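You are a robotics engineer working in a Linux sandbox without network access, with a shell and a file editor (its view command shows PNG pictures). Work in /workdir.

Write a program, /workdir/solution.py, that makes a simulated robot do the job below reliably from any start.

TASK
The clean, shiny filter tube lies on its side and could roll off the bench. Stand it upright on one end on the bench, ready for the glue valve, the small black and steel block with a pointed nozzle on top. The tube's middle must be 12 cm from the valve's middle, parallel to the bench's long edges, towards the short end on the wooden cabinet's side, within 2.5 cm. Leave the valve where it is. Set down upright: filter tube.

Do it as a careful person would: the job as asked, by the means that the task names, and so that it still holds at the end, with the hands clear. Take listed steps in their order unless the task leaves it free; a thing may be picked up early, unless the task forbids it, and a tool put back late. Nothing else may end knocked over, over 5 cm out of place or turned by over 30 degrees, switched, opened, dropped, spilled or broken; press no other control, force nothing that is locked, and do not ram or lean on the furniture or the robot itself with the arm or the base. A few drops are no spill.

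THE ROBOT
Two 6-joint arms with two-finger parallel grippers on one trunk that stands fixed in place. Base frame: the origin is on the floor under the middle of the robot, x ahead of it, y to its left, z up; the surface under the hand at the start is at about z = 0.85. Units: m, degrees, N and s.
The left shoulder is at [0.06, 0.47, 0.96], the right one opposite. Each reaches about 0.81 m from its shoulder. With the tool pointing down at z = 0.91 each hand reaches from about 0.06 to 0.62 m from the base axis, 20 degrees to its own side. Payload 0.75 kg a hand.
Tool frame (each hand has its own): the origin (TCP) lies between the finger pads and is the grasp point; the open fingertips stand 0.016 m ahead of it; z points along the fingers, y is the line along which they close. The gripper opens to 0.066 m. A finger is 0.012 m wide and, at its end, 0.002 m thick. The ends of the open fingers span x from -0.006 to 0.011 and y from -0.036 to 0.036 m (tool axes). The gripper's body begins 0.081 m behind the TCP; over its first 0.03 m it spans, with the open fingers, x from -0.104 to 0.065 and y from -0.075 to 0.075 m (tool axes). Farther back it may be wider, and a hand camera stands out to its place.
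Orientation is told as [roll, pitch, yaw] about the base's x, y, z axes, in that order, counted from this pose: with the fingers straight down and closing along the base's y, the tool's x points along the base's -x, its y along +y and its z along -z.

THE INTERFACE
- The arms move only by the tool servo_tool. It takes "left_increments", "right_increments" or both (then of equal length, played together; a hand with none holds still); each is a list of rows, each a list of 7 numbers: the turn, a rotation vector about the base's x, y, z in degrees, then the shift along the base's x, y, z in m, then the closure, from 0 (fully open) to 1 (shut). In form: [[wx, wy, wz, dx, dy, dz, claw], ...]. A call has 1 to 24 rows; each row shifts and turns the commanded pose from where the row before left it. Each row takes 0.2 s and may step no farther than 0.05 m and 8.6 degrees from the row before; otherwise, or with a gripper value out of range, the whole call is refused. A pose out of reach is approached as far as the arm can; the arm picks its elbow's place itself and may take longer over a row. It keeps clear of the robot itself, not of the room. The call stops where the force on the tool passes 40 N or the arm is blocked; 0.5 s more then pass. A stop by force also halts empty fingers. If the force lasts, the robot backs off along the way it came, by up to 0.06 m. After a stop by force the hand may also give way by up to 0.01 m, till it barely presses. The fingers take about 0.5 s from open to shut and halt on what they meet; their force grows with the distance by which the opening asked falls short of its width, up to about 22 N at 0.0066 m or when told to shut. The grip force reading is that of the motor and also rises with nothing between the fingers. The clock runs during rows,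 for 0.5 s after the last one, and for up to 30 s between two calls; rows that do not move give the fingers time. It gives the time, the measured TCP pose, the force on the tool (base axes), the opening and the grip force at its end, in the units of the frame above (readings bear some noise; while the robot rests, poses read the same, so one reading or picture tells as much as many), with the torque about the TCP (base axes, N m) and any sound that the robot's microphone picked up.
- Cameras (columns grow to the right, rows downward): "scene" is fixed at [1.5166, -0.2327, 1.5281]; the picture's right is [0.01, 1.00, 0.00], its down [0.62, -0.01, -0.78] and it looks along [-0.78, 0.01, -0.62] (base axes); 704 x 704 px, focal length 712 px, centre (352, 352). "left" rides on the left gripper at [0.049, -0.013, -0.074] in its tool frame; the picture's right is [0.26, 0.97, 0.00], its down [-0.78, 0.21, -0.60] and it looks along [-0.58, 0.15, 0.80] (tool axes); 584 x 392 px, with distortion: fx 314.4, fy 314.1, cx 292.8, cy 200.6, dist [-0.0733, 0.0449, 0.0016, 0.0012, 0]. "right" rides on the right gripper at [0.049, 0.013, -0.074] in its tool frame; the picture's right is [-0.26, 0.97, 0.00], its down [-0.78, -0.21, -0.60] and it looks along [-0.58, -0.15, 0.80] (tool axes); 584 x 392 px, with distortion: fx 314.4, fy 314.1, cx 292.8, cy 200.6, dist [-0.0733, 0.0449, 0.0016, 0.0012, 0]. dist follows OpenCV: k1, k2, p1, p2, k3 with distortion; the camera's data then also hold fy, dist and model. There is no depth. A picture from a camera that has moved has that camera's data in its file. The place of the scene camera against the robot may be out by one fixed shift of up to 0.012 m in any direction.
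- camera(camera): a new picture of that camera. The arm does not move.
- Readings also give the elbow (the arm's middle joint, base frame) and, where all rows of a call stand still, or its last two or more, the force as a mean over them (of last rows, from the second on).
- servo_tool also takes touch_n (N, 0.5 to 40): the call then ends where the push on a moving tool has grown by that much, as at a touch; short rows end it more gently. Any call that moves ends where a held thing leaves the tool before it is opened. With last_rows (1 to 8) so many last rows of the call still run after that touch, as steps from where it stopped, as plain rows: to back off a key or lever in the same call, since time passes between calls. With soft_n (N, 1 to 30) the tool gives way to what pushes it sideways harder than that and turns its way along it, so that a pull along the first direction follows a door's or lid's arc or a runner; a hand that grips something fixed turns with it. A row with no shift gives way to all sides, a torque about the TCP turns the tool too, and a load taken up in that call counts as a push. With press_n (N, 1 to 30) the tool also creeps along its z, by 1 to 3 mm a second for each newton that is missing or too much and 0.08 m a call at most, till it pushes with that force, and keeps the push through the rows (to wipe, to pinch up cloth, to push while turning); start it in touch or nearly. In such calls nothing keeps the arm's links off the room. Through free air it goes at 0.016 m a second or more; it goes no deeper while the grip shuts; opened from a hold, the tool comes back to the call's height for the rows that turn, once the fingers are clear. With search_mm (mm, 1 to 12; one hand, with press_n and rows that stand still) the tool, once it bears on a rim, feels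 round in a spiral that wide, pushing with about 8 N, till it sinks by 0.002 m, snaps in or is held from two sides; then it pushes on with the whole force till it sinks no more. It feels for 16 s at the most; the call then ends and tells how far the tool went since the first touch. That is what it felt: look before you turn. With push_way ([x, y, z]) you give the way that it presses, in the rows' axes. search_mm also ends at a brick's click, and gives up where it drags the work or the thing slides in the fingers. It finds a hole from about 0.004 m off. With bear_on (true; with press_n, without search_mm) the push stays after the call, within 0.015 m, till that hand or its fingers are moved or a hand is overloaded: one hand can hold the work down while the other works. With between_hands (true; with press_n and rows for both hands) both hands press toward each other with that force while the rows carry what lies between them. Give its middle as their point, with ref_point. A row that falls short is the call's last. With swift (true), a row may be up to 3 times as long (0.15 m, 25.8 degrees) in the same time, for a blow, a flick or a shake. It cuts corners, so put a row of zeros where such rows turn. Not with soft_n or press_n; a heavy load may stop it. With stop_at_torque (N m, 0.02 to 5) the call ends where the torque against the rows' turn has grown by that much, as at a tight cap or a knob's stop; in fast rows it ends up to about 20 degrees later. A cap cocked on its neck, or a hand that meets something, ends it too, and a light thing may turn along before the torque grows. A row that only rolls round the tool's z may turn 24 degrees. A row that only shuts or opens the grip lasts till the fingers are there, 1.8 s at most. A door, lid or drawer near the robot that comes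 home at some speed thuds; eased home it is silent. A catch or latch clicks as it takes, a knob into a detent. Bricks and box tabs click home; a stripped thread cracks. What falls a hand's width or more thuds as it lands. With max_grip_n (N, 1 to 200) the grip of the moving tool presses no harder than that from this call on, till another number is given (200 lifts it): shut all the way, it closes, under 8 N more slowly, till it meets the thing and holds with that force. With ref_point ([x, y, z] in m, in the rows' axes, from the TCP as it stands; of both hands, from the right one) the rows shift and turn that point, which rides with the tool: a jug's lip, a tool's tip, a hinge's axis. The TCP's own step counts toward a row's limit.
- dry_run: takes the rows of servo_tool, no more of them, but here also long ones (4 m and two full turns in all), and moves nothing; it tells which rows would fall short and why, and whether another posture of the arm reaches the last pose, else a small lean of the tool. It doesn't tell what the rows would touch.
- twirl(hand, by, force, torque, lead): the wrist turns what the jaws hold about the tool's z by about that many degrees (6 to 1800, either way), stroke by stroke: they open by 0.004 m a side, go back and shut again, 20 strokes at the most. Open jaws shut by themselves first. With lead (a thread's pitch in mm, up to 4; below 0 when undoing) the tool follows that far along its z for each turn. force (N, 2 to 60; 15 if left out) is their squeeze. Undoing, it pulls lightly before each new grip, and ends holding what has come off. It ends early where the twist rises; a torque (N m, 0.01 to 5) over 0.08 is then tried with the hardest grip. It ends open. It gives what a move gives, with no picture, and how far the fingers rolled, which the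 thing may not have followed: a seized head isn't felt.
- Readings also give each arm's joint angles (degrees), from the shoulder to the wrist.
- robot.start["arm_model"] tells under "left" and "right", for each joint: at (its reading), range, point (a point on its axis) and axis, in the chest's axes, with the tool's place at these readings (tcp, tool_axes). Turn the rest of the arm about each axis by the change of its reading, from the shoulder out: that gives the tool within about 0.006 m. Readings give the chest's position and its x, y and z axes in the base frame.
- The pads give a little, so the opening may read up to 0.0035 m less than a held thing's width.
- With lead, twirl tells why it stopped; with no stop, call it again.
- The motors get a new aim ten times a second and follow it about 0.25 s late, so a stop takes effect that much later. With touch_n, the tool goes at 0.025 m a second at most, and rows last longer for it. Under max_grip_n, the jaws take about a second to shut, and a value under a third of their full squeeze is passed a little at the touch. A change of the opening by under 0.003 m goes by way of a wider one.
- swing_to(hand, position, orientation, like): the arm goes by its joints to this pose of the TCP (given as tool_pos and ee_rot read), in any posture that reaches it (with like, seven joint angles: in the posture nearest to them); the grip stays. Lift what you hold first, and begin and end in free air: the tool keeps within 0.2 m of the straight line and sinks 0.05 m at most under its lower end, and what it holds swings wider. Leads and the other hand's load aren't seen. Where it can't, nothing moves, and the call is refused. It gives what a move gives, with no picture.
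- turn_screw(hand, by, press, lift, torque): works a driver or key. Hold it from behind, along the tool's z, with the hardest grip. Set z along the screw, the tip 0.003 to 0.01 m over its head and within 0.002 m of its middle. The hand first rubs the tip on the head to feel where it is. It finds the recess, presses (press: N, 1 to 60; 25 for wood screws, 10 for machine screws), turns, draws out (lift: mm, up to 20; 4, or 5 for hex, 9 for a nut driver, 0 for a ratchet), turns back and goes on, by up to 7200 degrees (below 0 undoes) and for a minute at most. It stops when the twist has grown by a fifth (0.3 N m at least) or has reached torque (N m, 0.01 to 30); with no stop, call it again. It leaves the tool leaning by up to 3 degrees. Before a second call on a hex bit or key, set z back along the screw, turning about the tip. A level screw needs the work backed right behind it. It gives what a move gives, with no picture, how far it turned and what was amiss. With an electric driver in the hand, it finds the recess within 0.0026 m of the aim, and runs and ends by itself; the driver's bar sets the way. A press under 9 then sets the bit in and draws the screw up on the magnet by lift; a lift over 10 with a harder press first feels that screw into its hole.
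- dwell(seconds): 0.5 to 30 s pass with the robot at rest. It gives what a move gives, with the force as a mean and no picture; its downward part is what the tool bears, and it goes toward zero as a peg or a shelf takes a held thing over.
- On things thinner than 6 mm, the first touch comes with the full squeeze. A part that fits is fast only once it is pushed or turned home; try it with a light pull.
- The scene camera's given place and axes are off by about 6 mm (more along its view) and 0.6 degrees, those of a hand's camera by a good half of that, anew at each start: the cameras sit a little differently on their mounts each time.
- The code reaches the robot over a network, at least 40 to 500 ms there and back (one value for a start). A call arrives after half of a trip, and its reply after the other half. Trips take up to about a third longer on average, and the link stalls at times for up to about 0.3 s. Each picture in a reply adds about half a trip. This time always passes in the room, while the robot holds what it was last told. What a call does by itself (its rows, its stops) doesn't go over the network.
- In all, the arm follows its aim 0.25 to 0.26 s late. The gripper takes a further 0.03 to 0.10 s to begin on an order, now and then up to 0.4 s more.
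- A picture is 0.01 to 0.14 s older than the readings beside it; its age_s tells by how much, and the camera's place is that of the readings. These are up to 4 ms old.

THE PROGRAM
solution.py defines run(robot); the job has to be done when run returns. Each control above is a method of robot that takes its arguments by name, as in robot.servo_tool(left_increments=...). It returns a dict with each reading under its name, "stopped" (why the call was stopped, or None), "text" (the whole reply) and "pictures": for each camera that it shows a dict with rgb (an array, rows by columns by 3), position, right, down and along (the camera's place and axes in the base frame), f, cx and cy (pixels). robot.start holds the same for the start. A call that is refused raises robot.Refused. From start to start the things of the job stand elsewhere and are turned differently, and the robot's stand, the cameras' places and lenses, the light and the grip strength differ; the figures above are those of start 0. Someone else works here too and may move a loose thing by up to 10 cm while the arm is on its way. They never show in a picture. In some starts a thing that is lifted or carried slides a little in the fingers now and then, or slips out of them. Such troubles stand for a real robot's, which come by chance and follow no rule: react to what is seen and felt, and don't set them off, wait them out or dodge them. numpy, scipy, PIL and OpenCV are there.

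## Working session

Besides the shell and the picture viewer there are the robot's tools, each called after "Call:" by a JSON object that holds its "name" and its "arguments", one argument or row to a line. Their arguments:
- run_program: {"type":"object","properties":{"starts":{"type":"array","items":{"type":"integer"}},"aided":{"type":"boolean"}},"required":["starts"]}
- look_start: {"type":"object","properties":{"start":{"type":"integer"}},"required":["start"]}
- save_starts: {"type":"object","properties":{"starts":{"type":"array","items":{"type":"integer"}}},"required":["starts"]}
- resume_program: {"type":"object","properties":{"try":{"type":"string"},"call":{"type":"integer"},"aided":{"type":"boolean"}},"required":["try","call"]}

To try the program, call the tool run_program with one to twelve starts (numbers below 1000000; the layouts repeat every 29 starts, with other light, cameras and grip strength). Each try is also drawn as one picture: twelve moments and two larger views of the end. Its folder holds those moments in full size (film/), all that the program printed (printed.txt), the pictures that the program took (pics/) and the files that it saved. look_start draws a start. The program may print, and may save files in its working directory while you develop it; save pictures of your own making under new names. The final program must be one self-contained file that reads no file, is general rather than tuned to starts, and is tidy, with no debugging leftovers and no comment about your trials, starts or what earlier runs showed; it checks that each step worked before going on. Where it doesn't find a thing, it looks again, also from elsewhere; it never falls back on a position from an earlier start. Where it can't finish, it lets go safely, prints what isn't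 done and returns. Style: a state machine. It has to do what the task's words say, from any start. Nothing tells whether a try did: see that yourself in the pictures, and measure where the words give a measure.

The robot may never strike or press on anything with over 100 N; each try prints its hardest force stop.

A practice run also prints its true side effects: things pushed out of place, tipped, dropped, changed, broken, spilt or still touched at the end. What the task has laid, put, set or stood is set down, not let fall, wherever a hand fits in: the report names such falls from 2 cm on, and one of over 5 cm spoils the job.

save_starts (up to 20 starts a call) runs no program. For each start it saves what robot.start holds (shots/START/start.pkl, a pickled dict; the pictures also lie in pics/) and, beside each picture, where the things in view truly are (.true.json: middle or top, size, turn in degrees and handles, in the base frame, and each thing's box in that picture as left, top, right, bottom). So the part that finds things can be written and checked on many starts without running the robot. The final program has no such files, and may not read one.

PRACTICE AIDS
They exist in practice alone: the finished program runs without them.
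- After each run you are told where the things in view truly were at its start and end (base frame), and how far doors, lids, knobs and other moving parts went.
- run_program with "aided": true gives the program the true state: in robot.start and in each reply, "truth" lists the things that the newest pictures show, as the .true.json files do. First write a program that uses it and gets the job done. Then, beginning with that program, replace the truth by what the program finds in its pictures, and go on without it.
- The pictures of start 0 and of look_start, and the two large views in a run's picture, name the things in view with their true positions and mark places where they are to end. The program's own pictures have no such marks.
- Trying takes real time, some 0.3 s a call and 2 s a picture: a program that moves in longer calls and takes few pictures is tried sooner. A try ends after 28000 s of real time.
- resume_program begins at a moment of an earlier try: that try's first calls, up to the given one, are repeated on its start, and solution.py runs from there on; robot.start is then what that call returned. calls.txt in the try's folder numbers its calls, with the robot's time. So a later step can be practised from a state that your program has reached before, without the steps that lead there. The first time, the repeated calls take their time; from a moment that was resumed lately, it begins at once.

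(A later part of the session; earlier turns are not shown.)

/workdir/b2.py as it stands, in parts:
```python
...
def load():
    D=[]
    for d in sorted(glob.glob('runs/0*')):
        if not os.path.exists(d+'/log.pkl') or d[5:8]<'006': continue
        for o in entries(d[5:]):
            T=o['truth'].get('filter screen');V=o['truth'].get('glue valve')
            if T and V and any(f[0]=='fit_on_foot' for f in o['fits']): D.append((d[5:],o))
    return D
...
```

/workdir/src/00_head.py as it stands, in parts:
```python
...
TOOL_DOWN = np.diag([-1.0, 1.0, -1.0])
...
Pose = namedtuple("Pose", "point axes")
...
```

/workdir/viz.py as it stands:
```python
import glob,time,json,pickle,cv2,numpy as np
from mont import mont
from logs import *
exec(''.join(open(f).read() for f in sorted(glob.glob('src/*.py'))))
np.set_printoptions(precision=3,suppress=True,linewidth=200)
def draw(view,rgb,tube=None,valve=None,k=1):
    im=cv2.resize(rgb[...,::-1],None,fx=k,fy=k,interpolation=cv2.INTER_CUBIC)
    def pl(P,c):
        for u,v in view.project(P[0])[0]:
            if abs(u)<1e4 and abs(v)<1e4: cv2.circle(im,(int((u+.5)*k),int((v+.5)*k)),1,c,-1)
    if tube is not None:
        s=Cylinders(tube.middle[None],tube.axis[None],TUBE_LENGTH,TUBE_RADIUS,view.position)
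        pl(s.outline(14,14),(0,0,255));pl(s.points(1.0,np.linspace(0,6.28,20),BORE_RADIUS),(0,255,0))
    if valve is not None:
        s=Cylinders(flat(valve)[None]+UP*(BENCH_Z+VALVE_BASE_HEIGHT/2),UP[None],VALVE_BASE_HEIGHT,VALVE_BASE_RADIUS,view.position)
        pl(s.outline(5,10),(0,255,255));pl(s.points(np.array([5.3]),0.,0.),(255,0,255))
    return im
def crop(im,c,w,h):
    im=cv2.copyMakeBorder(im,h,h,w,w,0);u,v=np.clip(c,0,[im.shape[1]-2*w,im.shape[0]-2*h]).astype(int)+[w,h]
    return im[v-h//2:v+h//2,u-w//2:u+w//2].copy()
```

```bash
cd /workdir; cat src/40_job.py; cat dev.py
```

```text
# ---------------------------------------------------------------- the job

TUBE_SURE, TUBE_LIKELY, VALVE_SURE = 0.5, 0.4, 0.63
AIM_TOLERANCE, DONE_TOLERANCE, LEAN_TOLERANCE = 0.009, 0.015, 6.0
MAX_APPROACHES, MAX_MISHAPS, MAX_CORRECTIONS = 40, 14, 5

State = enum.Enum("State", "SURVEY SEARCH PLAN APPROACH ALIGN GRIP CARRY SET_DOWN INSPECT RELEASE "
                           "RECOVER GIVE_UP END")


def same_tube(a, b, distance, degrees):
    return norm(flat(a.middle - b.middle)) < distance and angle_between_lines(a.axis, b.axis) < degrees


def valve_in(views):
    """The valve that one of the views shows clearly, as placed by the first view that agrees; or None."""
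    sightings = [find_valve(view) for view in views]
    best, score = max(sightings, key=lambda sighting: sighting[1])
    if score < VALVE_SURE:
        return None
    place = next(place for place, _ in sightings if place is not None and norm(place - best) < 0.06)
    return Post(place, VALVE_RADIUS, VALVE_HEIGHT)


class Job:
    """The state machine: each state is the method of its name and returns the next state.

    Places are kept in the frame of the arms' readings; `shift` brings the scene camera into it.
    """

    def __init__(self, robot):
        self.robot = robot
        self.arms = [Arm(robot, name) for name in ("left", "right")]
        self.shift = np.zeros(3)
        self.eye = self.valve = self.cabinet = self.long_edge = self.tube = self.way = None
        self.approaches = self.mishaps = self.corrections = 0
        self.empty_places = []
        self.trouble = ""

    def run(self):
        state = State.SURVEY
        while state is not State.END:
            try:
                state = getattr(self, state.name.lower())()
            except (Mishap, self.robot.Refused) as mishap:
                self.trouble = str(mishap)
                self.mishaps += 1
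                state = State.RECOVER if self.mishaps < MAX_MISHAPS else State.GIVE_UP

    # What is known of the bench

    def look_at_scene(self):
        view = View(self.robot.camera(camera="scene")["pictures"]["scene"])
        view.position += self.shift
        self.eye = view.position
        if self.long_edge is None:
            self.long_edge = find_long_edge(view)
        if self.cabinet is None:
            self.cabinet = find_cabinet(view)
        place, score = find_valve(view)
        if score > VALVE_SURE and (self.valve is None or norm(place - self.valve.place) < 0.15):
            self.valve = Post(place, VALVE_RADIUS, VALVE_HEIGHT)
        return view

    def look_for_tube(self):
        view = self.look_at_scene()
        return find_tube(view, self.valve)

    def calibrate(self, by_arm, by_scene):
        """Move the scene camera's frame so that it sees a place where the arm has it."""
        change = flat(by_arm - by_scene)
        if norm(self.shift + change) < 0.08:
            self.shift += change
            self.valve = self.valve._replace(place=self.valve.place + change)

    def goal(self):
        side = np.sign((self.cabinet.mean(0) - self.valve.place) @ self.long_edge)
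        return resting(self.valve.place + side * GOAL_DISTANCE * self.long_edge, UP)

    def miss(self, tube):
        return norm(flat(tube.middle - self.goal().middle))

    def planner(self):
        return Planner(self.arms, self.valve, self.goal(), self.cabinet, self.eye)

    def posts(self):
        """What an empty hand has to keep clear of."""
        posts = [] if self.valve is None else [self.valve]
        if self.tube is not None and is_standing(self.tube):
            posts.append(Post(self.tube.middle, 0.02, TUBE_LENGTH))
        return posts

    # Moves that several states share

    def park(self, arms):
        for arm in arms:
            if not arm.is_home:
                arm.travel(arm.home, self.posts())

    def let_go(self, arm):
        """Open the fingers, by halves so that the tube can settle, and draw the hand off it."""
        if arm.closure > 0:
            arm.set_fingers(0.45)
            arm.set_fingers(0.0)
        if arm.pose.point[2] < BENCH_Z + 0.15:
            start = arm.pose
            arm.move(shifted(start, 0.025 * UP), or_above=True)
            arm.move(shifted(backed_off(start, FAR_LOOK), 0.015 * UP), 0.012, or_above=True)

    def look_by_hand(self, radius):
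        """The tube as the working hand's camera sees it, or None."""
        tube, score = fit_near_hand(self.way.arm.look(), self.tube, radius)
        if score < TUBE_LIKELY:
            return None
        return Tube(tube.middle, UP if is_standing(tube) else unit(flat(tube.axis)))

    def aim_at(self, tube):
        """Keep the planned grip, but on the tube as last seen."""
        self.tube = tube
        self.way = self.way._replace(tube=Tube(tube.middle, tube.axis * np.sign(tube.axis @ self.way.tube.axis)))

    # States

    def survey(self):
        """Find tube, valve and cabinet in the scene camera, and see whether the job is done."""
        tube, score = self.look_for_tube()
        if score < TUBE_SURE or self.valve is None or self.cabinet is None:
            return State.SEARCH
        self.tube = tube
        if not is_standing(tube) or self.miss(tube) > DONE_TOLERANCE:
            return State.PLAN
        if not all(arm.is_home for arm in self.arms):
            self.park(self.arms)
            return State.SURVEY
        print(f"Done: the filter tube stands {self.miss(tube) * 1000:.0f} mm from its place beside the valve.")
        return State.END

    def search(self):
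        """Clear the scene camera's sight; if that does not help, look over the bench with the hands."""
        if not all(arm.is_home for arm in self.arms):
            self.park(self.arms)
            return State.SURVEY
        views = [self.look_at_scene()]
        for arm in self.arms:
            for aside in (0.5, 0.15):
                place = [0.31 + 0.03 * (self.mishaps % 3), aside * arm.linkage.shoulder[1], BENCH_Z + 0.2]
                arm.travel(Pose(np.array(place), turn("y", -22) @ TOOL_DOWN), self.posts())
                views.append(arm.look())
            self.park([arm])
        if self.valve is None:
            self.valve = valve_in(views)
        sightings = [find_tube(view, self.valve) for view in views]
        sightings[1:] = sorted(sightings[1:], key=lambda sighting: -sighting[1])
        tubes = [tube for tube, score in sightings if score > TUBE_LIKELY
                 and all(norm(tube.middle - place) > 0.04 for place in self.empty_places)]
        missing = [name for name, thing in (("filter tube", tubes or None), ("glue valve", self.valve),
                                            ("cabinet", self.cabinet)) if thing is None]
        if missing:
            raise Mishap("not found: " + ", ".join(missing))
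        self.tube = tubes[0]
        return State.PLAN

    def plan(self):
        """Choose the arm and its grip, and move the other arm out of the way."""
        self.approaches += 1
        if self.approaches > MAX_APPROACHES:
            self.trouble = "the tube could not be gripped and placed in many attempts"
            return State.GIVE_UP
        way = self.planner().grip(self.tube)
        if way.cost == np.inf:
            raise Mishap("the tube or its place is out of reach")
        self.way = way
        self.park(arm for arm in self.arms if arm is not way.arm)
        return State.APPROACH

    def approach(self):
        """Look at the tube from a hand's length off, and match the two cameras on it."""
        lookout = backed_off(hand_pose(self.way), FAR_LOOK)
        self.way.arm.travel(lookout, self.posts())
        self.way.arm.move(lookout)
        tube = self.look_by_hand(0.13)
        if tube is None:
            self.empty_places.append(self.tube.middle)
            return State.SURVEY
        self.empty_places.clear()
        in_scene, score = self.look_for_tube()
        if score > TUBE_SURE and same_tube(tube, in_scene, 0.06, 12):
            self.calibrate(tube.middle, in_scene.middle)
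        as_planned = same_tube(tube, self.tube, 0.02, 8)
        self.aim_at(tube)
        return State.ALIGN if as_planned else State.PLAN

    def align(self):
        """Come close and look again; go on only if the tube has kept still."""
        arm = self.way.arm
        arm.move(backed_off(hand_pose(self.way), NEAR_LOOK))
        tube = self.look_by_hand(0.05)
        if tube is not None and same_tube(tube, self.tube, 0.016, 7):
            self.aim_at(tube)
            return State.GRIP
        arm.move(backed_off(hand_pose(self.way), FAR_LOOK))
        self.tube = tube or self.tube
        return State.PLAN

    def grip(self):
        """Bring the fingers round the tube, down to the bench if it lies, and shut them."""
        arm, pose = self.way.arm, hand_pose(self.way)
        if is_standing(self.tube):
            arm.move(pose, 0.004)
        else:
            arm.move(shifted(pose, 0.018 * UP), 0.004)
            arm.touch_down(0.045)
        arm.set_fingers(1.0)
        self.corrections = 0
        return State.CARRY

    def carry(self):
        """Take the tube, low over the bench, to just above where it is to be left."""
        arm, hold = self.way.arm, self.way.hold
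        way = self.planner().destination(arm, hold, carried(arm.pose, hold).middle)
        if way.cost == np.inf:
            raise Mishap("no place for the tube is in reach")
        self.way = way
        above = shifted(hand_pose(way), 0.022 * UP)
        arm.travel(above, [self.valve], hold)
        arm.move(above, 0.004, or_above=True)
        return State.SET_DOWN

    def set_down(self):
        """Lower the tube till the bench bears it."""
        self.way.arm.touch_down(0.09)
        self.tube = self.way.tube
        return State.INSPECT if is_standing(self.tube) else State.RELEASE

    def inspect(self):
        """Check place and lean of the tube while it is still held; set it down anew if they are off."""
        arm, hold = self.way.arm, self.way.hold
        expected = carried(arm.pose, hold)
        tube, score = fit_on_foot(self.look_at_scene(), expected.middle)
        if score < TUBE_LIKELY:
            return State.RELEASE
        foot = resting(tube.middle - tube.axis * tube.axis[2] * TUBE_LENGTH / 2, UP)
        slack = 1.0 + 0.2 * self.corrections
        upright = angle_between_lines(tube.axis, UP) < LEAN_TOLERANCE
        if upright and self.miss(foot) < slack * AIM_TOLERANCE or self.corrections == MAX_CORRECTIONS:
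            return State.RELEASE
        self.corrections += 1
        pose = arm.pose
        axis = hold.axis if upright else pose.axes.T @ tube.axis * -np.sign(tube.axis[2])
        overhang = pose.point[2] - tube.middle[2] - GRIP_DEPTH * axis[2]
        hold = Tube(GRIP_DEPTH * UP + max(overhang, GRIP_OFFSET) * axis, axis)
        self.way = self.way._replace(hold=hold)
        self.calibrate(carried(pose, hold).middle, (foot if upright else tube).middle)
        return State.CARRY

    def release(self):
        """Let go and clear the bench for a look at the result."""
        self.let_go(self.way.arm)
        self.park(self.arms)
        return State.SURVEY

    def recover(self):
        """After a mishap, go on with a tube that is still held; else start afresh."""
        if any(arm.holds_tube for arm in self.arms):
            return State.CARRY
        for arm in self.arms:
            self.let_go(arm)
        return State.SURVEY

    def give_up(self):
        """Put down what is held, draw the hands back and say what is left undone."""
        for arm in self.arms:
            if arm.holds_tube:
                with contextlib.suppress(Mishap, self.robot.Refused):
                    arm.touch_down(0.2)
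            with contextlib.suppress(Mishap, self.robot.Refused):
                self.let_go(arm)
                self.park([arm])
        print(f"Not done: the filter tube is not known to stand at its place beside the valve ({self.trouble}).")
        return State.END


def run(robot):
    Job(robot).run()


# ---- practice-only logging
import pickle, time as _time
_run = run
def run(robot):
    log = []
    class Spy:
        start = robot.start
        Refused = robot.Refused
        def __getattr__(s, name):
            def call(**kw):
                r = getattr(robot, name)(**kw)
                keep = {k: v for k, v in r.items() if k not in ('text', 'truth', 'pictures')}
                t = r.get('truth', [])
                t = t.get('things', []) if isinstance(t, dict) else t
                keep['truth'] = [k for k in t if k['name'] in ('filter screen', 'glue valve')]
                keep['pictures'] = {c: {**p, 'rgb': cv2.imencode('.png', p['rgb'])[1]} for c, p in r.get('pictures', {}).items()}
                log.append(('call', name, kw, keep))
                return r
            return call
    job = Job(Spy())
    trace = []
    def wrap(name):
        f = getattr(job, name)
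        def g():
            trace.append(name[:4]); t0 = _time.process_time()
            log.append(('state', name))
            try:
                return f()
            except Exception as e:
                trace.append('!' + str(e)[:90]); log.append(('mishap', str(e)))
                raise
            finally:
                w = job.way
                log.append(('after', name, dict(cpu=_time.process_time() - t0, shift=job.shift.copy(), tube=job.tube and tuple(job.tube), valve=job.valve and job.valve.place,
                    way=w and (w.cost, w.arm.name, tuple(w.hold), tuple(w.tube), w.approach))))
        setattr(job, name, g)
    for s in State:
        if s is not State.END: wrap(s.name.lower())
    def spy(name):
        f = globals()[name]
        def g(*a):
            r = f(*a); log.append(('fit', name, tuple(r[0]) if isinstance(r[0], Tube) else r[0], r[1])); return r
        globals()[name] = g
    for n in ('find_tube', 'find_valve', 'fit_near_hand', 'fit_on_foot'): spy(n)
    if 'TWEAK' in globals(): TWEAK(job)
    try:
        job.run()
    finally:
        print(' '.join(trace))
        pickle.dump(log, open('log.pkl', 'wb'))
```

```bash
cd /workdir; cat show.py sumup.py lg.py b9.py; ls runs | tail -40
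```

```text
import sys,pickle,glob,numpy as np
np.set_printoptions(precision=3,suppress=True,linewidth=220)
def mm(v): return '(%s)'%' '.join('%.0f'%(1000*x) for x in v)
def tb(t):
    if t is None: return None
    m,a=t
    return mm(m-[0,0,.85])+(' lean%.0f'%np.degrees(np.arccos(min(1,abs(a[2])))) if abs(a[2])>.7 else ' yaw%.0f tilt%.0f'%((np.degrees(np.arctan2(a[1],a[0]))+90)%180-90,np.degrees(np.arcsin(a[2]*np.sign(a[0])))))
def truth(r):
    T={k['name']:k for k in r.get('truth',[])}
    f=T.get('filter screen')
    return '' if not f else 'T'+mm(np.array(f['centre'])-[0,0,.85])+' y%.0f t%s'%((f['yaw']+180)%180-90,f.get('tilt'))
def show(d,verbose):
    L=pickle.load(open(glob.glob(f'runs/{d}/log.pkl')[0],'rb'));last={};line=[];n=0
    for e in L:
        if e[0]=='state': line=[e[1].upper()];steps=[]
        elif e[0]=='call':
            n+=1
            _,name,kw,r=e
            if name=='servo_tool':
                h='left' if 'left_increments' in kw else 'right';rows=np.array(kw[h+'_increments']);last=r;lh=h
                p=np.array(r[h+'_tool_pos'])-[0,0,.85]
                if len(rows)==1 and abs(rows[0,5]+.004)<1e-9: 
                    steps.append('%.1f/%.0f'%(p[2]*1000,r[h+'_wrist_force'][2]))
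                elif verbose: line.append('\n    #%d t%.1f %s n%d d%s c%.1f -> %s w%.1f F%s %s'%(n,r['t'],h[0],len(rows),mm(rows[:,3:6].sum(0)),rows[-1,6],mm(p),r[h+'_gripper_width']*1000,np.round(r[h+'_wrist_force']),truth(r)))
                if r['stopped']: line.append('STOP '+r['stopped'])
                line+= ['KEY '+k for k in r if 'reach' in k]
            elif r['truth']: line.append(truth(r))
        elif e[0]=='fit': line.append('%s %s %.2f;'%(e[1][-5:],tb(e[2]) if isinstance(e[2],tuple) else None if e[2] is None else mm(e[2][:2]),e[3]))
        elif e[0]=='mishap': line.append('!!'+e[1])
        elif e[0]=='after':
            a=e[2]
            if e[1] in('plan','carry') and a['way']:
                c,arm,hold,tube,app=a['way'];line.append('%s c%.1f th%.0f %s az%.0f'%(arm,c,np.degrees(np.arccos(hold[1][2])),tb(tube),np.degrees(np.arctan2(app[1],app[0]))))
            if e[1] in('approach','inspect'): line.append('shift'+mm(a['shift'][:2]))
            if steps: line.append(' '.join(steps))
            if last and e[1] in('grip','carry','set_down','release'): line.append('| #%d t%.0f p%s w%.1f %s'%(n,last['t'],mm(np.array(last[lh+'_tool_pos'])-[0,0,.85]),last[lh+'_gripper_width']*1000,truth(last)))
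            print(' ',*line)
if __name__=='__main__':
    for d in sys.argv[1:]:
        if d=='-v': continue
        for f in sorted(glob.glob(f'runs/{d}')):
            print(f);show(f[5:],'-v' in sys.argv)
from lg import *
import sys,os
for d in sorted(glob.glob('runs/'+sys.argv[1])):
    L=pickle.load(open(d+'/log.pkl','rb'));T=V=None;rel=[];fmax=0;gap=9;st=None
    for e in L:
        if e[0]=='state':
            st=e[1]
            if st=='release' and T and abs(T['tilt']-90)>45: rel.append(min(T['tilt'],180-T['tilt']))
        if e[0]=='call':
            t={k['name']:k for k in e[3]['truth']};T=t.get('filter screen',T);V=t.get('glue valve',V)
            if e[1]=='servo_tool':
                h='left' if 'left_increments' in e[2] else 'right';fmax=max(fmax,e[3][h+'_wrist_force'][2])
    m=(np.array(T['centre'])-V['centre']-[0,.12,0])*1000
    sc=[e[3] for e in L if e[0]=='fit' and e[1]=='fit_on_foot']
    print(d[5:],'miss %.0f'%norm(m[:2]),'tilt',T['tilt'],'release leans',rel,'Fz %.0f'%fmax,'foot',np.round(sc,2))
from viz import *
def entries(d):
    """yield (state, call number, picture name, picture dict, reply, following fits, after, last servo reply)"""
    L=pickle.load(open(f'runs/{d}/log.pkl','rb'));st=None;n=0;out=[];prev=None;shift=np.zeros(3);last=None
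    for e in L:
        if e[0]=='state': st=e[1];cur=[]
        elif e[0]=='call':
            n+=1
            if e[1]=='servo_tool': last=e[3]
            for c,p in e[3]['pictures'].items():
                p=dict(p);p['rgb']=cv2.imdecode(p['rgb'],1)
                out.append(dict(state=st,n=n,cam=c,pic=p,truth={k['name']:k for k in e[3]['truth']},fits=[],shift=shift,last=last,prev=prev));cur.append(out[-1])
        elif e[0]=='fit' and out: out[-1]['fits'].append(e[1:])
        elif e[0]=='after':
            shift=e[2]['shift'];prev=e[2]
            for o in cur: o['after']=e[2]
    return out
def view_of(o):
    v=View(o['pic'])
    if o['cam']=='scene': v.position=v.position+o['shift']
    return v
from lg import *
import sys,glob,os,multiprocessing as mp
def fit_in_hand(view, pose):
    def score(place, axis, reach):
        return tube_score(view, pose.point + place @ pose.axes.T, axis @ pose.axes.T, reach)
    axes=np.array([turn("y", -slant)[:, 2] for slant in range(30,111,8)])
    places=np.array([(x,0,z) for x in np.arange(-.05,.03,.005) for z in np.arange(-.03,.05,.005)])
    place, axis, value = refine(score, places, axes, (0.004, 0.0015, 0.004), (0.06, 0.02, 0.06), rounds=14)
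    return Tube(place,axis),value
def one(d):
    out=[]
    for o in entries(d[5:]):
        if o['cam']=='scene' or o['state'] in('approach','align'): continue
        L=o['last'];h=o['cam'];pose=Pose(np.array(L[h+'_tool_pos']),Rotation.from_euler("xyz", L[h+"_ee_rot"], degrees=True).as_matrix() @ TOOL_DOWN)
        v=View(o['pic']);t,s=fit_in_hand(v,pose)
        hold=Tube(*o['prev']['way'][2]);T=o['truth'].get('filter screen',{})
        c=carried(pose,t)
        im=draw(v,o['pic']['rgb'],c);cv2.putText(im,'%s #%d %.2f'%(d[5:],o['n'],s),(3,18),0,.6,(0,255,255),2)
        al=t.middle@t.axis;dep=(t.middle-al*t.axis)
        out.append(('%s #%d s%.2f slant %.1f/%.0f ay%.1f along %.1f off %s lean %.0f/%s'%(d[5:],o['n'],s,np.degrees(np.arccos(t.axis[2])),np.degrees(np.arccos(hold.axis[2])),np.degrees(t.axis[1]),al*1000,np.round(dep*1000),angle_between_lines(c.axis,UP),T.get('tilt')),im))
    return out
if __name__=='__main__':
    cv2.setNumThreads(1)
    R=sum(mp.Pool().map(one,sorted(glob.glob('runs/008*'))),[])
    for t,_ in R: print(t)
    cv2.imwrite('v/i.png',cv2.resize(mont([i for _,i in R[::4]][:12],4),None,fx=.7,fy=.7))
008_start5
008_start6
008_start7
008_start9
009_start20
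009_start21
009_start22
009_start23
009_start24
009_start25
009_start26
009_start9
010_start29
010_start30
010_start31
010_start32
010_start34
010_start35
010_start36
010_start39
014_start202
014_start210
014_start215
014_start227
014_start237
014_start244
015_start200
015_start203
016_start204
016_start205
016_start206
016_start207
016_start208
016_start209
016_start211
016_start212
016_start213
016_start220
016_start227
016_start237
```

```bash
cd /workdir; python show.py '016_start237' | head -60; python show.py '016_start206' | head -90
```

```text
runs/016_start237
  SURVEY T(443 120 14) y0 t90 valve (583 -92) 0.82; _tube (464 121 14) yaw-1 tilt0 0.59;
  PLAN left c2.7 th52 (464 121 14) yaw-1 tilt0 az-180
  APPROACH T(443 120 14) y0 t90 _hand (455 114 12) yaw-1 tilt5 0.86; T(443 120 14) y0 t90 valve (583 -92) 0.81; _tube (464 121 14) yaw-1 tilt0 0.59; shift(-9 -8)
  ALIGN T(443 120 14) y0 t90 _hand (449 114 14) yaw-1 tilt3 0.78;
  GRIP 33.5/2 29.9/2 27.1/4 24.2/5 22.2/8 22.2/13 | #16 t18 p(431 112 22) w27.6 T(443 120 15) y0 t90
  CARRY left c1.3 th52 (573 20 57) lean0 az-11 | #22 t31 p(570 22 101) w27.8 T(595 25 79) y1 t22
  SET_DOWN 100.1/-1 96.7/-1 97.4/-1 96.3/-0 95.1/2 94.7/3 93.2/4 92.5/3 91.4/6 88.9/4 88.3/5 84.4/6 80.6/5 79.1/6 78.6/9 78.3/10 | #39 t44 p(569 22 78) w27.4 T(595 25 57) y0 t27
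  INSPECT T(595 25 57) y0 t27 valve (574 -100) 0.59; _foot (608 19 57) lean27 0.71; shift(-36 -8)
  CARRY !!no place for the tube is in reach left c1.3 th27 (573 20 57) lean0 az-11 | #40 t44 p(569 22 78) w27.4 T(595 25 57) y0 t27
  RECOVER
  CARRY !!no place for the tube is in reach left c1.3 th27 (573 20 57) lean0 az-11 | #40 t44 p(569 22 78) w27.4 T(595 25 57) y0 t27
  RECOVER
  CARRY !!no place for the tube is in reach left c1.3 th27 (573 20 57) lean0 az-11 | #40 t44 p(569 22 78) w27.4 T(595 25 57) y0 t27
  RECOVER
  CARRY !!no place for the tube is in reach left c1.3 th27 (573 20 57) lean0 az-11 | #40 t44 p(569 22 78) w27.4 T(595 25 57) y0 t27
  RECOVER
  CARRY !!no place for the tube is in reach left c1.3 th27 (573 20 57) lean0 az-11 | #40 t44 p(569 22 78) w27.4 T(595 25 57) y0 t27
  RECOVER
  CARRY !!no place for the tube is in reach left c1.3 th27 (573 20 57) lean0 az-11 | #40 t44 p(569 22 78) w27.4 T(595 25 57) y0 t27
  RECOVER
  CARRY !!no place for the tube is in reach left c1.3 th27 (573 20 57) lean0 az-11 | #40 t44 p(569 22 78) w27.4 T(595 25 57) y0 t27
  RECOVER
  CARRY !!no place for the tube is in reach left c1.3 th27 (573 20 57) lean0 az-11 | #40 t44 p(569 22 78) w27.4 T(595 25 57) y0 t27
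  RECOVER
  CARRY !!no place for the tube is in reach left c1.3 th27 (573 20 57) lean0 az-11 | #40 t44 p(569 22 78) w27.4 T(595 25 57) y0 t27
  RECOVER
  CARRY !!no place for the tube is in reach left c1.3 th27 (573 20 57) lean0 az-11 | #40 t44 p(569 22 78) w27.4 T(595 25 57) y0 t27
  RECOVER
  CARRY !!no place for the tube is in reach left c1.3 th27 (573 20 57) lean0 az-11 | #40 t44 p(569 22 78) w27.4 T(595 25 57) y0 t27
  RECOVER
  CARRY !!no place for the tube is in reach left c1.3 th27 (573 20 57) lean0 az-11 | #40 t44 p(569 22 78) w27.4 T(595 25 57) y0 t27
  RECOVER
  CARRY !!no place for the tube is in reach left c1.3 th27 (573 20 57) lean0 az-11 | #40 t44 p(569 22 78) w27.4 T(595 25 57) y0 t27
  RECOVER
  CARRY !!no place for the tube is in reach left c1.3 th27 (573 20 57) lean0 az-11 | #40 t44 p(569 22 78) w27.4 T(595 25 57) y0 t27
  GIVE_UP 77.7/4 77.5/5 77.2/7 76.7/8 76.4/10 76.2/11 75.9/12 75.4/14
runs/016_start206
  SURVEY T(493 120 14) y0 t90 valve (591 -77) 0.87; _tube (487 132 14) yaw0 tilt0 0.95;
  PLAN left c0.6 th52 (487 132 14) yaw0 tilt0 az-180
  APPROACH T(493 120 14) y0 t90 _hand (497 124 -1) yaw0 tilt0 0.78; T(493 120 14) y0 t90 valve (590 -78) 0.87; _tube (487 132 14) yaw1 tilt0 0.95; shift(10 -8)
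  ALIGN T(493 120 14) y0 t90 _hand (493 125 7) yaw-1 tilt-1 0.67;
  GRIP 25.2/3 23.1/4 19.8/4 15.6/5 14.4/7 14.2/10 14.0/15 | #17 t22 p(476 125 15) w27.7 T(493 119 14) y0 t90
  CARRY left c0.4 th52 (601 33 57) lean0 az-59 | #23 t35 p(599 36 95) w26.6 T(610 -1 79) y-62 t56
  SET_DOWN 92.7/-2 90.5/-3 90.2/-1 89.6/-1 85.7/-1 85.2/1 82.3/0 82.0/1 80.6/3 78.4/3 77.4/4 76.9/4 72.5/4 71.3/5 66.6/5 63.5/4 60.0/4 55.4/5 53.2/6 46.9/5 45.0/6 41.2/5 38.5/5 32.3/6 30.0/9 31.4/13 | #50 t62 p(599 40 29) w26.0 T(609 -3 26) y-61 t78
  INSPECT T(609 -3 25) y-61 t79 valve (602 -88) 0.87; _foot (616 5 55) lean35 0.39; shift(10 -8)
  RELEASE | #59 t76 p(232 371 245) w66.1 T(607 -5 15) y-61 t90
  SURVEY T(607 -5 15) y-61 t90 valve (601 -86) 0.87; _tube (614 -3 14) yaw-63 tilt-0 0.97;
  PLAN left c6.5 th45 (614 -3 14) yaw-63 tilt-0 az-180
  APPROACH T(607 -5 15) y-61 t90 _hand (619 -3 23) yaw-60 tilt4 0.79; T(607 -5 15) y-61 t90 valve (601 -87) 0.87; _tube (614 -3 14) yaw-63 tilt-0 0.97; shift(15 -8)
  ALIGN T(607 -5 15) y-61 t90 _hand (617 -3 21) yaw-60 tilt3 0.86;
  GRIP 38.7/1 39.0/5 32.5/5 29.5/4 25.8/6 24.4/6 24.2/11 24.1/13 | #78 t101 p(608 13 24) w27.5 T(609 -4 14) y-61 t90
  CARRY STOP stopped in row 5 (left hand): the held thing left the tool; the commanded pose is now the measured one KEY left hand out of reach, approached as far as the arm can !!the left arm was stopped: stopped in row 5 (left hand): the held thing left the tool; the commanded pose is now the measured one left c0.9 th45 (606 34 57) lean0 az-29 | #79 t104 p(607 12 122) w0.0 T(623 1 15) y-59 t90
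  RECOVER KEY left hand out of reach, approached as far as the arm can KEY left hand out of reach, approached as far as the arm can KEY left hand out of reach, approached as far as the arm can KEY left hand out of reach, approached as far as the arm can
  SURVEY T(623 1 15) y-59 t90 valve (605 -86) 0.81; _tube (634 2 14) yaw-60 tilt-0 0.98;
  PLAN left c5.8 th45 (634 2 14) yaw-60 tilt-0 az-180
  APPROACH T(623 1 15) y-59 t90 _hand (633 3 23) yaw-58 tilt3 0.81; T(623 1 15) y-59 t90 valve (605 -86) 0.81; _tube (634 2 14) yaw-61 tilt-0 0.99; shift(14 -7)
  ALIGN T(623 1 15) y-59 t90 _hand (632 2 21) yaw-59 tilt3 0.86;
  GRIP 38.8/2 38.5/5 33.1/3 32.0/6 28.3/6 24.3/9 24.4/10 24.1/15 | #104 t132 p(621 18 25) w27.6 T(624 1 14) y-59 t90
  CARRY KEY left hand out of reach, approached as far as the arm can KEY left hand out of reach, approached as far as the arm can KEY left hand out of reach, approached as far as the arm can KEY left hand out of reach, approached as far as the arm can KEY left hand out of reach, approached as far as the arm can KEY left hand out of reach, approached as far as the arm can KEY left hand out of reach, approached as far as the arm can KEY left hand out of reach, approached as far as the arm can KEY left hand out of reach, approached as far as the arm can KEY left hand out of reach, approached as far as the arm can !!the left arm did not reach its aim left c0.9 th45 (605 34 57) lean0 az-29 | #114 t143 p(613 26 109) w27.6 T(613 13 96) y-70 t84
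  RECOVER
  CARRY KEY left hand out of reach, approached as far as the arm can KEY left hand out of reach, approached as far as the arm can KEY left hand out of reach, approached as far as the arm can KEY left hand out of reach, approached as far as the arm can KEY left hand out of reach, approached as far as the arm can KEY left hand out of reach, approached as far as the arm can KEY left hand out of reach, approached as far as the arm can KEY left hand out of reach, approached as far as the arm can KEY left hand out of reach, approached as far as the arm can !!the left arm did not reach its aim left c0.9 th45 (605 34 57) lean0 az-29 | #124 t153 p(603 36 126) w27.3 T(611 30 94) y-68 t41
  RECOVER
  CARRY KEY left hand out of reach, approached as far as the arm can KEY left hand out of reach, approached as far as the arm can KEY left hand out of reach, approached as far as the arm can KEY left hand out of reach, approached as far as the arm can KEY left hand out of reach, approached as far as the arm can KEY left hand out of reach, approached as far as the arm can KEY left hand out of reach, approached as far as the arm can left c0.8 th45 (605 34 57) lean0 az-29 | #133 t165 p(602 36 132) w27.3 T(624 21 116) y4 t34
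  SET_DOWN !!the bench was not felt 130.2/3 127.9/2 125.2/3 115.9/1 112.9/2 111.7/2 110.1/2 104.3/1 104.8/1 101.1/-0 97.9/1 94.0/0 92.8/2 91.0/1 87.7/2 87.7/2 84.3/3 83.9/4 83.0/3 78.7/4 78.0/5 76.4/5 72.0/6 69.4/6 69.0/8 65.8/8 63.7/6 62.3/10 60.5/8 45.8/6 41.4/6 | #164 t196 p(600 37 41) w26.7 T(625 15 36) y-11 t66
  RECOVER
  CARRY left c0.7 th45 (605 34 57) lean0 az-29 | #168 t201 p(602 36 133) w26.6 T(630 18 128) y-11 t69
  SET_DOWN !!the bench was not felt 129.7/6 125.3/5 116.9/4 113.1/5 108.6/5 107.7/5 106.9/4 102.4/6 98.5/3 96.5/5 91.5/5 88.9/5 85.9/5 80.8/6 77.0/6 73.0/6 69.6/6 65.1/5 60.9/5 58.3/6 54.4/6 50.5/6 45.5/5 42.2/5 | #192 t225 p(601 38 42) w26.6 T(628 17 38) y-12 t69
  RECOVER
  CARRY STOP stopped in row 4 (left hand): the held thing left the tool; the commanded pose is now the measured one !!the left arm was stopped: stopped in row 4 (left hand): the held thing left the tool; the commanded pose is now the measured one left c0.7 th45 (605 34 57) lean0 az-29 | #195 t229 p(606 35 148) w0.2 T(727 5 15) y-11 t90
  RECOVER
  SURVEY T(727 5 15) y-11 t90 valve (605 -85) 0.87; _tube (738 6 14) yaw-12 tilt-0 0.98;
  PLAN !!the tube or its place is out of reach left c0.7 th45 (605 34 57) lean0 az-29
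  RECOVER
  SURVEY T(727 5 15) y-11 t90 valve (604 -85) 0.87; _tube (738 6 14) yaw-12 tilt-0 0.98;
  PLAN !!the tube or its place is out of reach left c0.7 th45 (605 34 57) lean0 az-29
  RECOVER
  SURVEY T(727 5 15) y-11 t90 valve (604 -85) 0.87; _tube (737 6 14) yaw-12 tilt-0 0.99;
  PLAN !!the tube or its place is out of reach left c0.7 th45 (605 34 57) lean0 az-29
  RECOVER
  SURVEY T(727 5 15) y-11 t90 valve (604 -85) 0.87; _tube (738 6 14) yaw-12 tilt-0 0.97;
  PLAN !!the tube or its place is out of reach left c0.7 th45 (605 34 57) lean0 az-29
  RECOVER
  SURVEY T(727 5 15) y-11 t90 valve (605 -85) 0.87; _tube (738 7 14) yaw-12 tilt-0 0.97;
  PLAN !!the tube or its place is out of reach left c0.7 th45 (605 34 57) lean0 az-29
  RECOVER
  SURVEY T(727 5 15) y-11 t90 valve (604 -85) 0.87; _tube (737 6 14) yaw-12 tilt-0 0.98;
  PLAN !!the tube or its place is out of reach left c0.7 th45 (605 34 57) lean0 az-29
  RECOVER
  SURVEY T(727 5 15) y-11 t90 valve (604 -85) 0.87; _tube (738 6 14) yaw-12 tilt-0 0.98;
  PLAN !!the tube or its place is out of reach left c0.7 th45 (605 34 57) lean0 az-29
  RECOVER
  SURVEY T(727 5 15) y-11 t90 valve (604 -85) 0.87; _tube (737 6 14) yaw-12 tilt-0 0.98;
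  PLAN !!the tube or its place is out of reach left c0.7 th45 (605 34 57) lean0 az-29
  GIVE_UP
```

```bash
cd /workdir; cat > h1.py <<'EOF'
# true in-hand pose at each call while held
from lg import *
import sys
def true_axis(T):
    y,t=np.radians([T['yaw'],T['tilt']])
    return y,t
for d in sorted(glob.glob('runs/'+sys.argv[1])):
    L=pickle.load(open(d+'/log.pkl','rb'));n=0;print(d)
    for e in L:
        if e[0]=='state': st=e[1]
        if e[0]!='call': continue
        n+=1
        if e[1]!='servo_tool': continue
        h='left' if 'left_increments' in e[2] else 'right';rows=np.array(e[2][h+'_increments']);r=e[3]
        if rows[-1,6]<1: continue
        T={k['name']:k for k in r['truth']}.get('filter screen')
        if not T: continue
        if st=='set_down' and n%5: continue
        pose=Pose(np.array(r[h+'_tool_pos']),Rotation.from_euler("xyz", r[h+"_ee_rot"], degrees=True).as_matrix() @ TOOL_DOWN)
        m=pose.axes.T@(np.array(T['centre'])-pose.point)
        print(st[:5],n,'rows',len(rows),'t%.1f'%r['t'],'p',np.round((pose.point-[0,0,.85])*1000),'mid in tool',np.round(m*1000),'w%.1f'%(r[h+'_gripper_width']*1000),'f',r[h+'_finger_force'],'T',np.round((np.array(T['centre'])-[0,0,.85])*1000),T['yaw'],T['tilt'])
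print(T)
EOF
python h1.py 016_start206 | head -40; python h1.py 016_start237 | head -12;  python h1.py 016_start204 | head -20; ls runs/016_start206 runs/016_start206/film
```

```text
runs/016_start206
grip 17 rows 2 t22.3 p [476. 125.  15.] mid in tool [-13.  -5.  11.] w27.7 f 32.9 T [493. 119.  14.] -90.0 90
carry 18 rows 1 t23.3 p [475. 128.  29.] mid in tool [-14.  -4.  11.] w27.7 f 33.6 T [492. 124.  28.] -89.0 89
carry 19 rows 1 t24.3 p [477. 125.  43.] mid in tool [-13.  -4.  11.] w27.7 f 32.6 T [494. 121.  43.] -89.0 90
carry 20 rows 24 t29.9 p [551.  52. 115.] mid in tool [15.  3. 35.] w26.6 f 32.9 T [561.  24.  91.] 2.0 38
carry 21 rows 11 t32.9 p [601.  31. 120.] mid in tool [11.  7. 39.] w26.6 f 33.1 T [615.  -3. 102.] 30.0 53
carry 22 rows 1 t33.9 p [598.  36.  93.] mid in tool [11.  9. 40.] w26.6 f 33.4 T [610.   0.  75.] 28.0 54
carry 23 rows 1 t34.9 p [599.  36.  95.] mid in tool [10. 10. 40.] w26.6 f 33.3 T [610.  -1.  79.] 28.0 56
set_d 25 rows 1 t36.9 p [599.  38.  91.] mid in tool [11. 10. 40.] w26.6 f 32.8 T [610.   0.  75.] 27.0 56
set_d 30 rows 1 t41.8 p [599.  39.  82.] mid in tool [12. 11. 39.] w26.6 f 32.9 T [609.   0.  68.] 27.0 57
set_d 35 rows 1 t46.8 p [598.  38.  77.] mid in tool [11. 12. 39.] w26.6 f 32.7 T [608.  -1.  63.] 27.0 58
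set_d 40 rows 1 t51.6 p [599.  38.  60.] mid in tool [12. 13. 39.] w26.6 f 32.7 T [608.  -2.  47.] 27.0 59
set_d 45 rows 1 t56.6 p [599.  38.  41.] mid in tool [18. 14. 38.] w26.3 f 33.3 T [609.  -4.  34.] 28.0 70
set_d 50 rows 1 t61.6 p [599.  40.  29.] mid in tool [22. 14. 36.] w26.0 f 32.7 T [609.  -3.  26.] 29.0 78
grip 78 rows 2 t101.4 p [608.  13.  24.] mid in tool [-3. -7. 18.] w27.5 f 33.1 T [609.  -4.  14.] 29.0 90
carry 79 rows 5 t103.7 p [607.  12. 122.] mid in tool [62.  8. 89.] w0.0 f 22.8 T [623.   1.  15.] 31.0 90
grip 104 rows 2 t131.7 p [621.  18.  25.] mid in tool [-4. -7. 20.] w27.6 f 32.9 T [624.   1.  14.] 31.0 90
carry 105 rows 4 t133.3 p [621.  17.  87.] mid in tool [ 2. -5. 20.] w27.6 f 33.5 T [624.   4.  72.] 33.0 89
carry 106 rows 2 t134.5 p [620.  18. 104.] mid in tool [-0. -5. 18.] w27.6 f 32.7 T [622.   5.  92.] 32.0 89
carry 107 rows 1 t135.4 p [618.  20.  93.] mid in tool [-17.  -4.   4.] w27.6 f 32.4 T [623.   5. 102.] 31.0 91
carry 108 rows 2 t136.5 p [619.  20. 107.] mid in tool [-1. -5. 18.] w27.6 f 32.5 T [622.   6.  95.] 32.0 89
carry 109 rows 24 t137.5 p [619.  20. 111.] mid in tool [-1. -5. 18.] w27.6 f 33.0 T [622.   6.  99.] 32.0 90
carry 110 rows 3 t138.5 p [619.  22. 110.] mid in tool [-0. -6. 17.] w27.6 f 32.9 T [621.   9.  97.] 31.0 89
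carry 111 rows 21 t139.5 p [617.  23. 108.] mid in tool [-1. -6. 17.] w27.6 f 32.4 T [619.  10.  96.] 28.0 88
carry 112 rows 21 t140.7 p [615.  26. 108.] mid in tool [-2. -6. 18.] w27.6 f 33.1 T [616.  12.  95.] 24.0 86
carry 113 rows 20 t141.7 p [614.  26. 109.] mid in tool [-3. -6. 17.] w27.6 f 32.5 T [615.  12.  96.] 21.0 85
carry 114 rows 19 t142.7 p [613.  26. 109.] mid in tool [-3. -7. 17.] w27.6 f 33.0 T [613.  13.  96.] 20.0 84
carry 115 rows 2 t143.7 p [612.  27. 111.] mid in tool [-3. -7. 17.] w27.6 f 32.8 T [612.  13.  98.] 20.0 84
carry 116 rows 2 t144.7 p [611.  28. 113.] mid in tool [-3. -6. 18.] w27.6 f 32.5 T [611.  14. 100.] 20.0 83
carry 117 rows 2 t145.6 p [610.  28. 118.] mid in tool [-2. -6. 17.] w27.6 f 32.0 T [610.  15. 105.] 19.0 83
carry 118 rows 2 t146.6 p [609.  29. 121.] mid in tool [-3. -6. 17.] w27.6 f 32.4 T [610.  15. 108.] 20.0 83
carry 119 rows 24 t147.6 p [609.  29. 122.] mid in tool [-3. -6. 17.] w27.6 f 32.5 T [610.  16. 109.] 20.0 83
carry 120 rows 1 t148.5 p [609.  29. 127.] mid in tool [ 4. -6. 24.] w28.7 f 0.2 T [612.  17. 105.] 32.0 63
carry 121 rows 19 t149.7 p [609.  32. 133.] mid in tool [13. -6. 32.] w27.3 f 31.9 T [615.  24. 100.] 37.0 46
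carry 122 rows 18 t150.9 p [608.  33. 132.] mid in tool [12. -7. 31.] w27.3 f 32.3 T [615.  26.  99.] 32.0 45
carry 123 rows 17 t152.1 p [605.  34. 125.] mid in tool [11. -7. 32.] w27.3 f 32.4 T [613.  28.  92.] 27.0 43
carry 124 rows 16 t153.3 p [603.  36. 126.] mid in tool [10. -7. 31.] w27.3 f 32.5 T [611.  30.  94.] 22.0 41
carry 125 rows 2 t154.3 p [601.  37. 142.] mid in tool [ 16. -16.  40.] w27.3 f 32.2 T [608.  33.  97.] 21.0 40
carry 126 rows 2 t155.3 p [601.  37. 140.] mid in tool [10. -7. 31.] w27.3 f 31.7 T [610.  31. 109.] 21.0 41
carry 127 rows 2 t156.3 p [600.  37. 146.] mid in tool [11. -7. 30.] w27.3 f 32.4 T [610.  32. 115.] 21.0 42
runs/016_start237
grip 16 rows 2 t17.6 p [431. 112.  22.] mid in tool [-5.  8. 13.] w27.6 f 32.9 T [443. 120.  15.] -90.0 90
carry 17 rows 1 t18.5 p [429. 113.  26.] mid in tool [-5.  8. 12.] w27.6 f 33.0 T [440. 121.  19.] -90.0 89
carry 18 rows 1 t19.4 p [430. 111.  45.] mid in tool [-5.  8. 13.] w27.6 f 32.8 T [442. 119.  38.] -90.0 90
carry 19 rows 24 t24.7 p [516.  48.  97.] mid in tool [11. -3. 28.] w27.4 f 32.8 T [536.  56.  75.] 174.0 43
carry 20 rows 19 t29.1 p [572.  18. 112.] mid in tool [-3. -7. 32.] w27.8 f 33.0 T [595.  22.  88.] 93.0 18
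carry 21 rows 1 t30.0 p [570.  19.  88.] mid in tool [-3. -8. 33.] w27.8 f 33.3 T [595.  23.  65.] 91.0 20
carry 22 rows 1 t30.7 p [570.  22. 101.] mid in tool [-3. -8. 32.] w27.8 f 32.4 T [595.  25.  79.] 91.0 22
set_d 25 rows 1 t33.0 p [571.  23.  97.] mid in tool [-3. -8. 33.] w27.8 f 33.0 T [596.  26.  75.] 91.0 22
set_d 30 rows 1 t36.8 p [571.  22.  93.] mid in tool [-3. -9. 32.] w27.8 f 33.2 T [597.  26.  71.] 91.0 23
set_d 35 rows 1 t40.7 p [572.  23.  81.] mid in tool [-3. -9. 32.] w27.8 f 32.7 T [597.  26.  59.] 91.0 24
give_ 41 rows 1 t61.6 p [569.  23.  78.] mid in tool [ -1. -10.  33.] w27.8 f 33.0 T [596.  27.  57.] 91.0 28
runs/016_start204
grip 19 rows 2 t23.1 p [433. 116.  18.] mid in tool [-7.  3.  7.] w27.6 f 30.7 T [443. 119.  15.] -90.0 90
carry 20 rows 1 t23.9 p [430. 120.  27.] mid in tool [-8.  4.  7.] w27.6 f 30.8 T [440. 124.  24.] -90.0 89
carry 21 rows 1 t25.0 p [433. 116.  45.] mid in tool [-7.  4.  8.] w27.6 f 30.9 T [443. 120.  42.] -90.0 90
carry 22 rows 23 t30.3 p [503.  60. 124.] mid in tool [-4.  5. 11.] w27.6 f 31.0 T [500.  53. 115.] 22.0 4
carry 23 rows 1 t31.2 p [500.  68. 120.] mid in tool [-4.  5. 11.] w27.6 f 30.8 T [496.  60. 111.] 19.0 1
set_d 25 rows 1 t33.0 p [499.  68. 116.] mid in tool [-4.  5. 11.] w27.6 f 31.2 T [495.  60. 107.] 19.0 1
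set_d 30 rows 1 t37.3 p [499.  68.  96.] mid in tool [-3.  6. 11.] w27.6 f 30.7 T [494.  60.  88.] 19.0 1
set_d 35 rows 1 t41.6 p [499.  69.  76.] mid in tool [-3.  6. 11.] w27.6 f 30.6 T [494.  60.  68.] 19.0 1
set_d 40 rows 1 t45.9 p [500.  68.  64.] mid in tool [-2.  6. 11.] w27.6 f 31.2 T [495.  58.  57.] 19.0 1
carry 44 rows 2 t49.4 p [498.  70.  79.] mid in tool [-3.  5. 11.] w27.6 f 31.0 T [493.  62.  71.] 19.0 3
carry 45 rows 1 t50.3 p [501.  68. 103.] mid in tool [-4.  6. 11.] w27.6 f 31.1 T [496.  59.  94.] 19.0 1
carry 46 rows 3 t51.5 p [494.  75. 120.] mid in tool [-2.  6. 11.] w27.6 f 30.9 T [490.  65. 113.] 17.0 9
set_d 50 rows 1 t55.0 p [494.  75. 115.] mid in tool [-2.  6. 11.] w27.6 f 30.6 T [490.  65. 108.] 17.0 10
set_d 55 rows 1 t59.3 p [494.  76.  94.] mid in tool [-1.  6. 12.] w27.6 f 31.3 T [489.  65.  88.] 17.0 10
set_d 60 rows 1 t63.6 p [494.  76.  74.] mid in tool [-0.  7. 11.] w27.6 f 31.3 T [489.  65.  69.] 17.0 10
set_d 65 rows 1 t67.9 p [495.  75.  63.] mid in tool [-0.  7. 11.] w27.6 f 30.5 T [490.  64.  58.] 17.0 9
{'name': 'filter screen', 'centre': [0.49, 0.065, 0.908], 'size': [0.029, 0.029, 0.114], 'yaw': 17.0, 'tilt': 9, 'foot_top_z': [0.849, 0.968]}
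runs/016_start206:
calls.txt
film
film.png
log.pkl
pics
printed.txt
solution.py

runs/016_start206/film:
00_0s.png
01_15s.png
02_42s.png
03_62s.png
04_83s.png
05_105s.png
06_124s.png
07_156s.png
08_194s.png
09_235s.png
10_239s.png
11_253s.png
```

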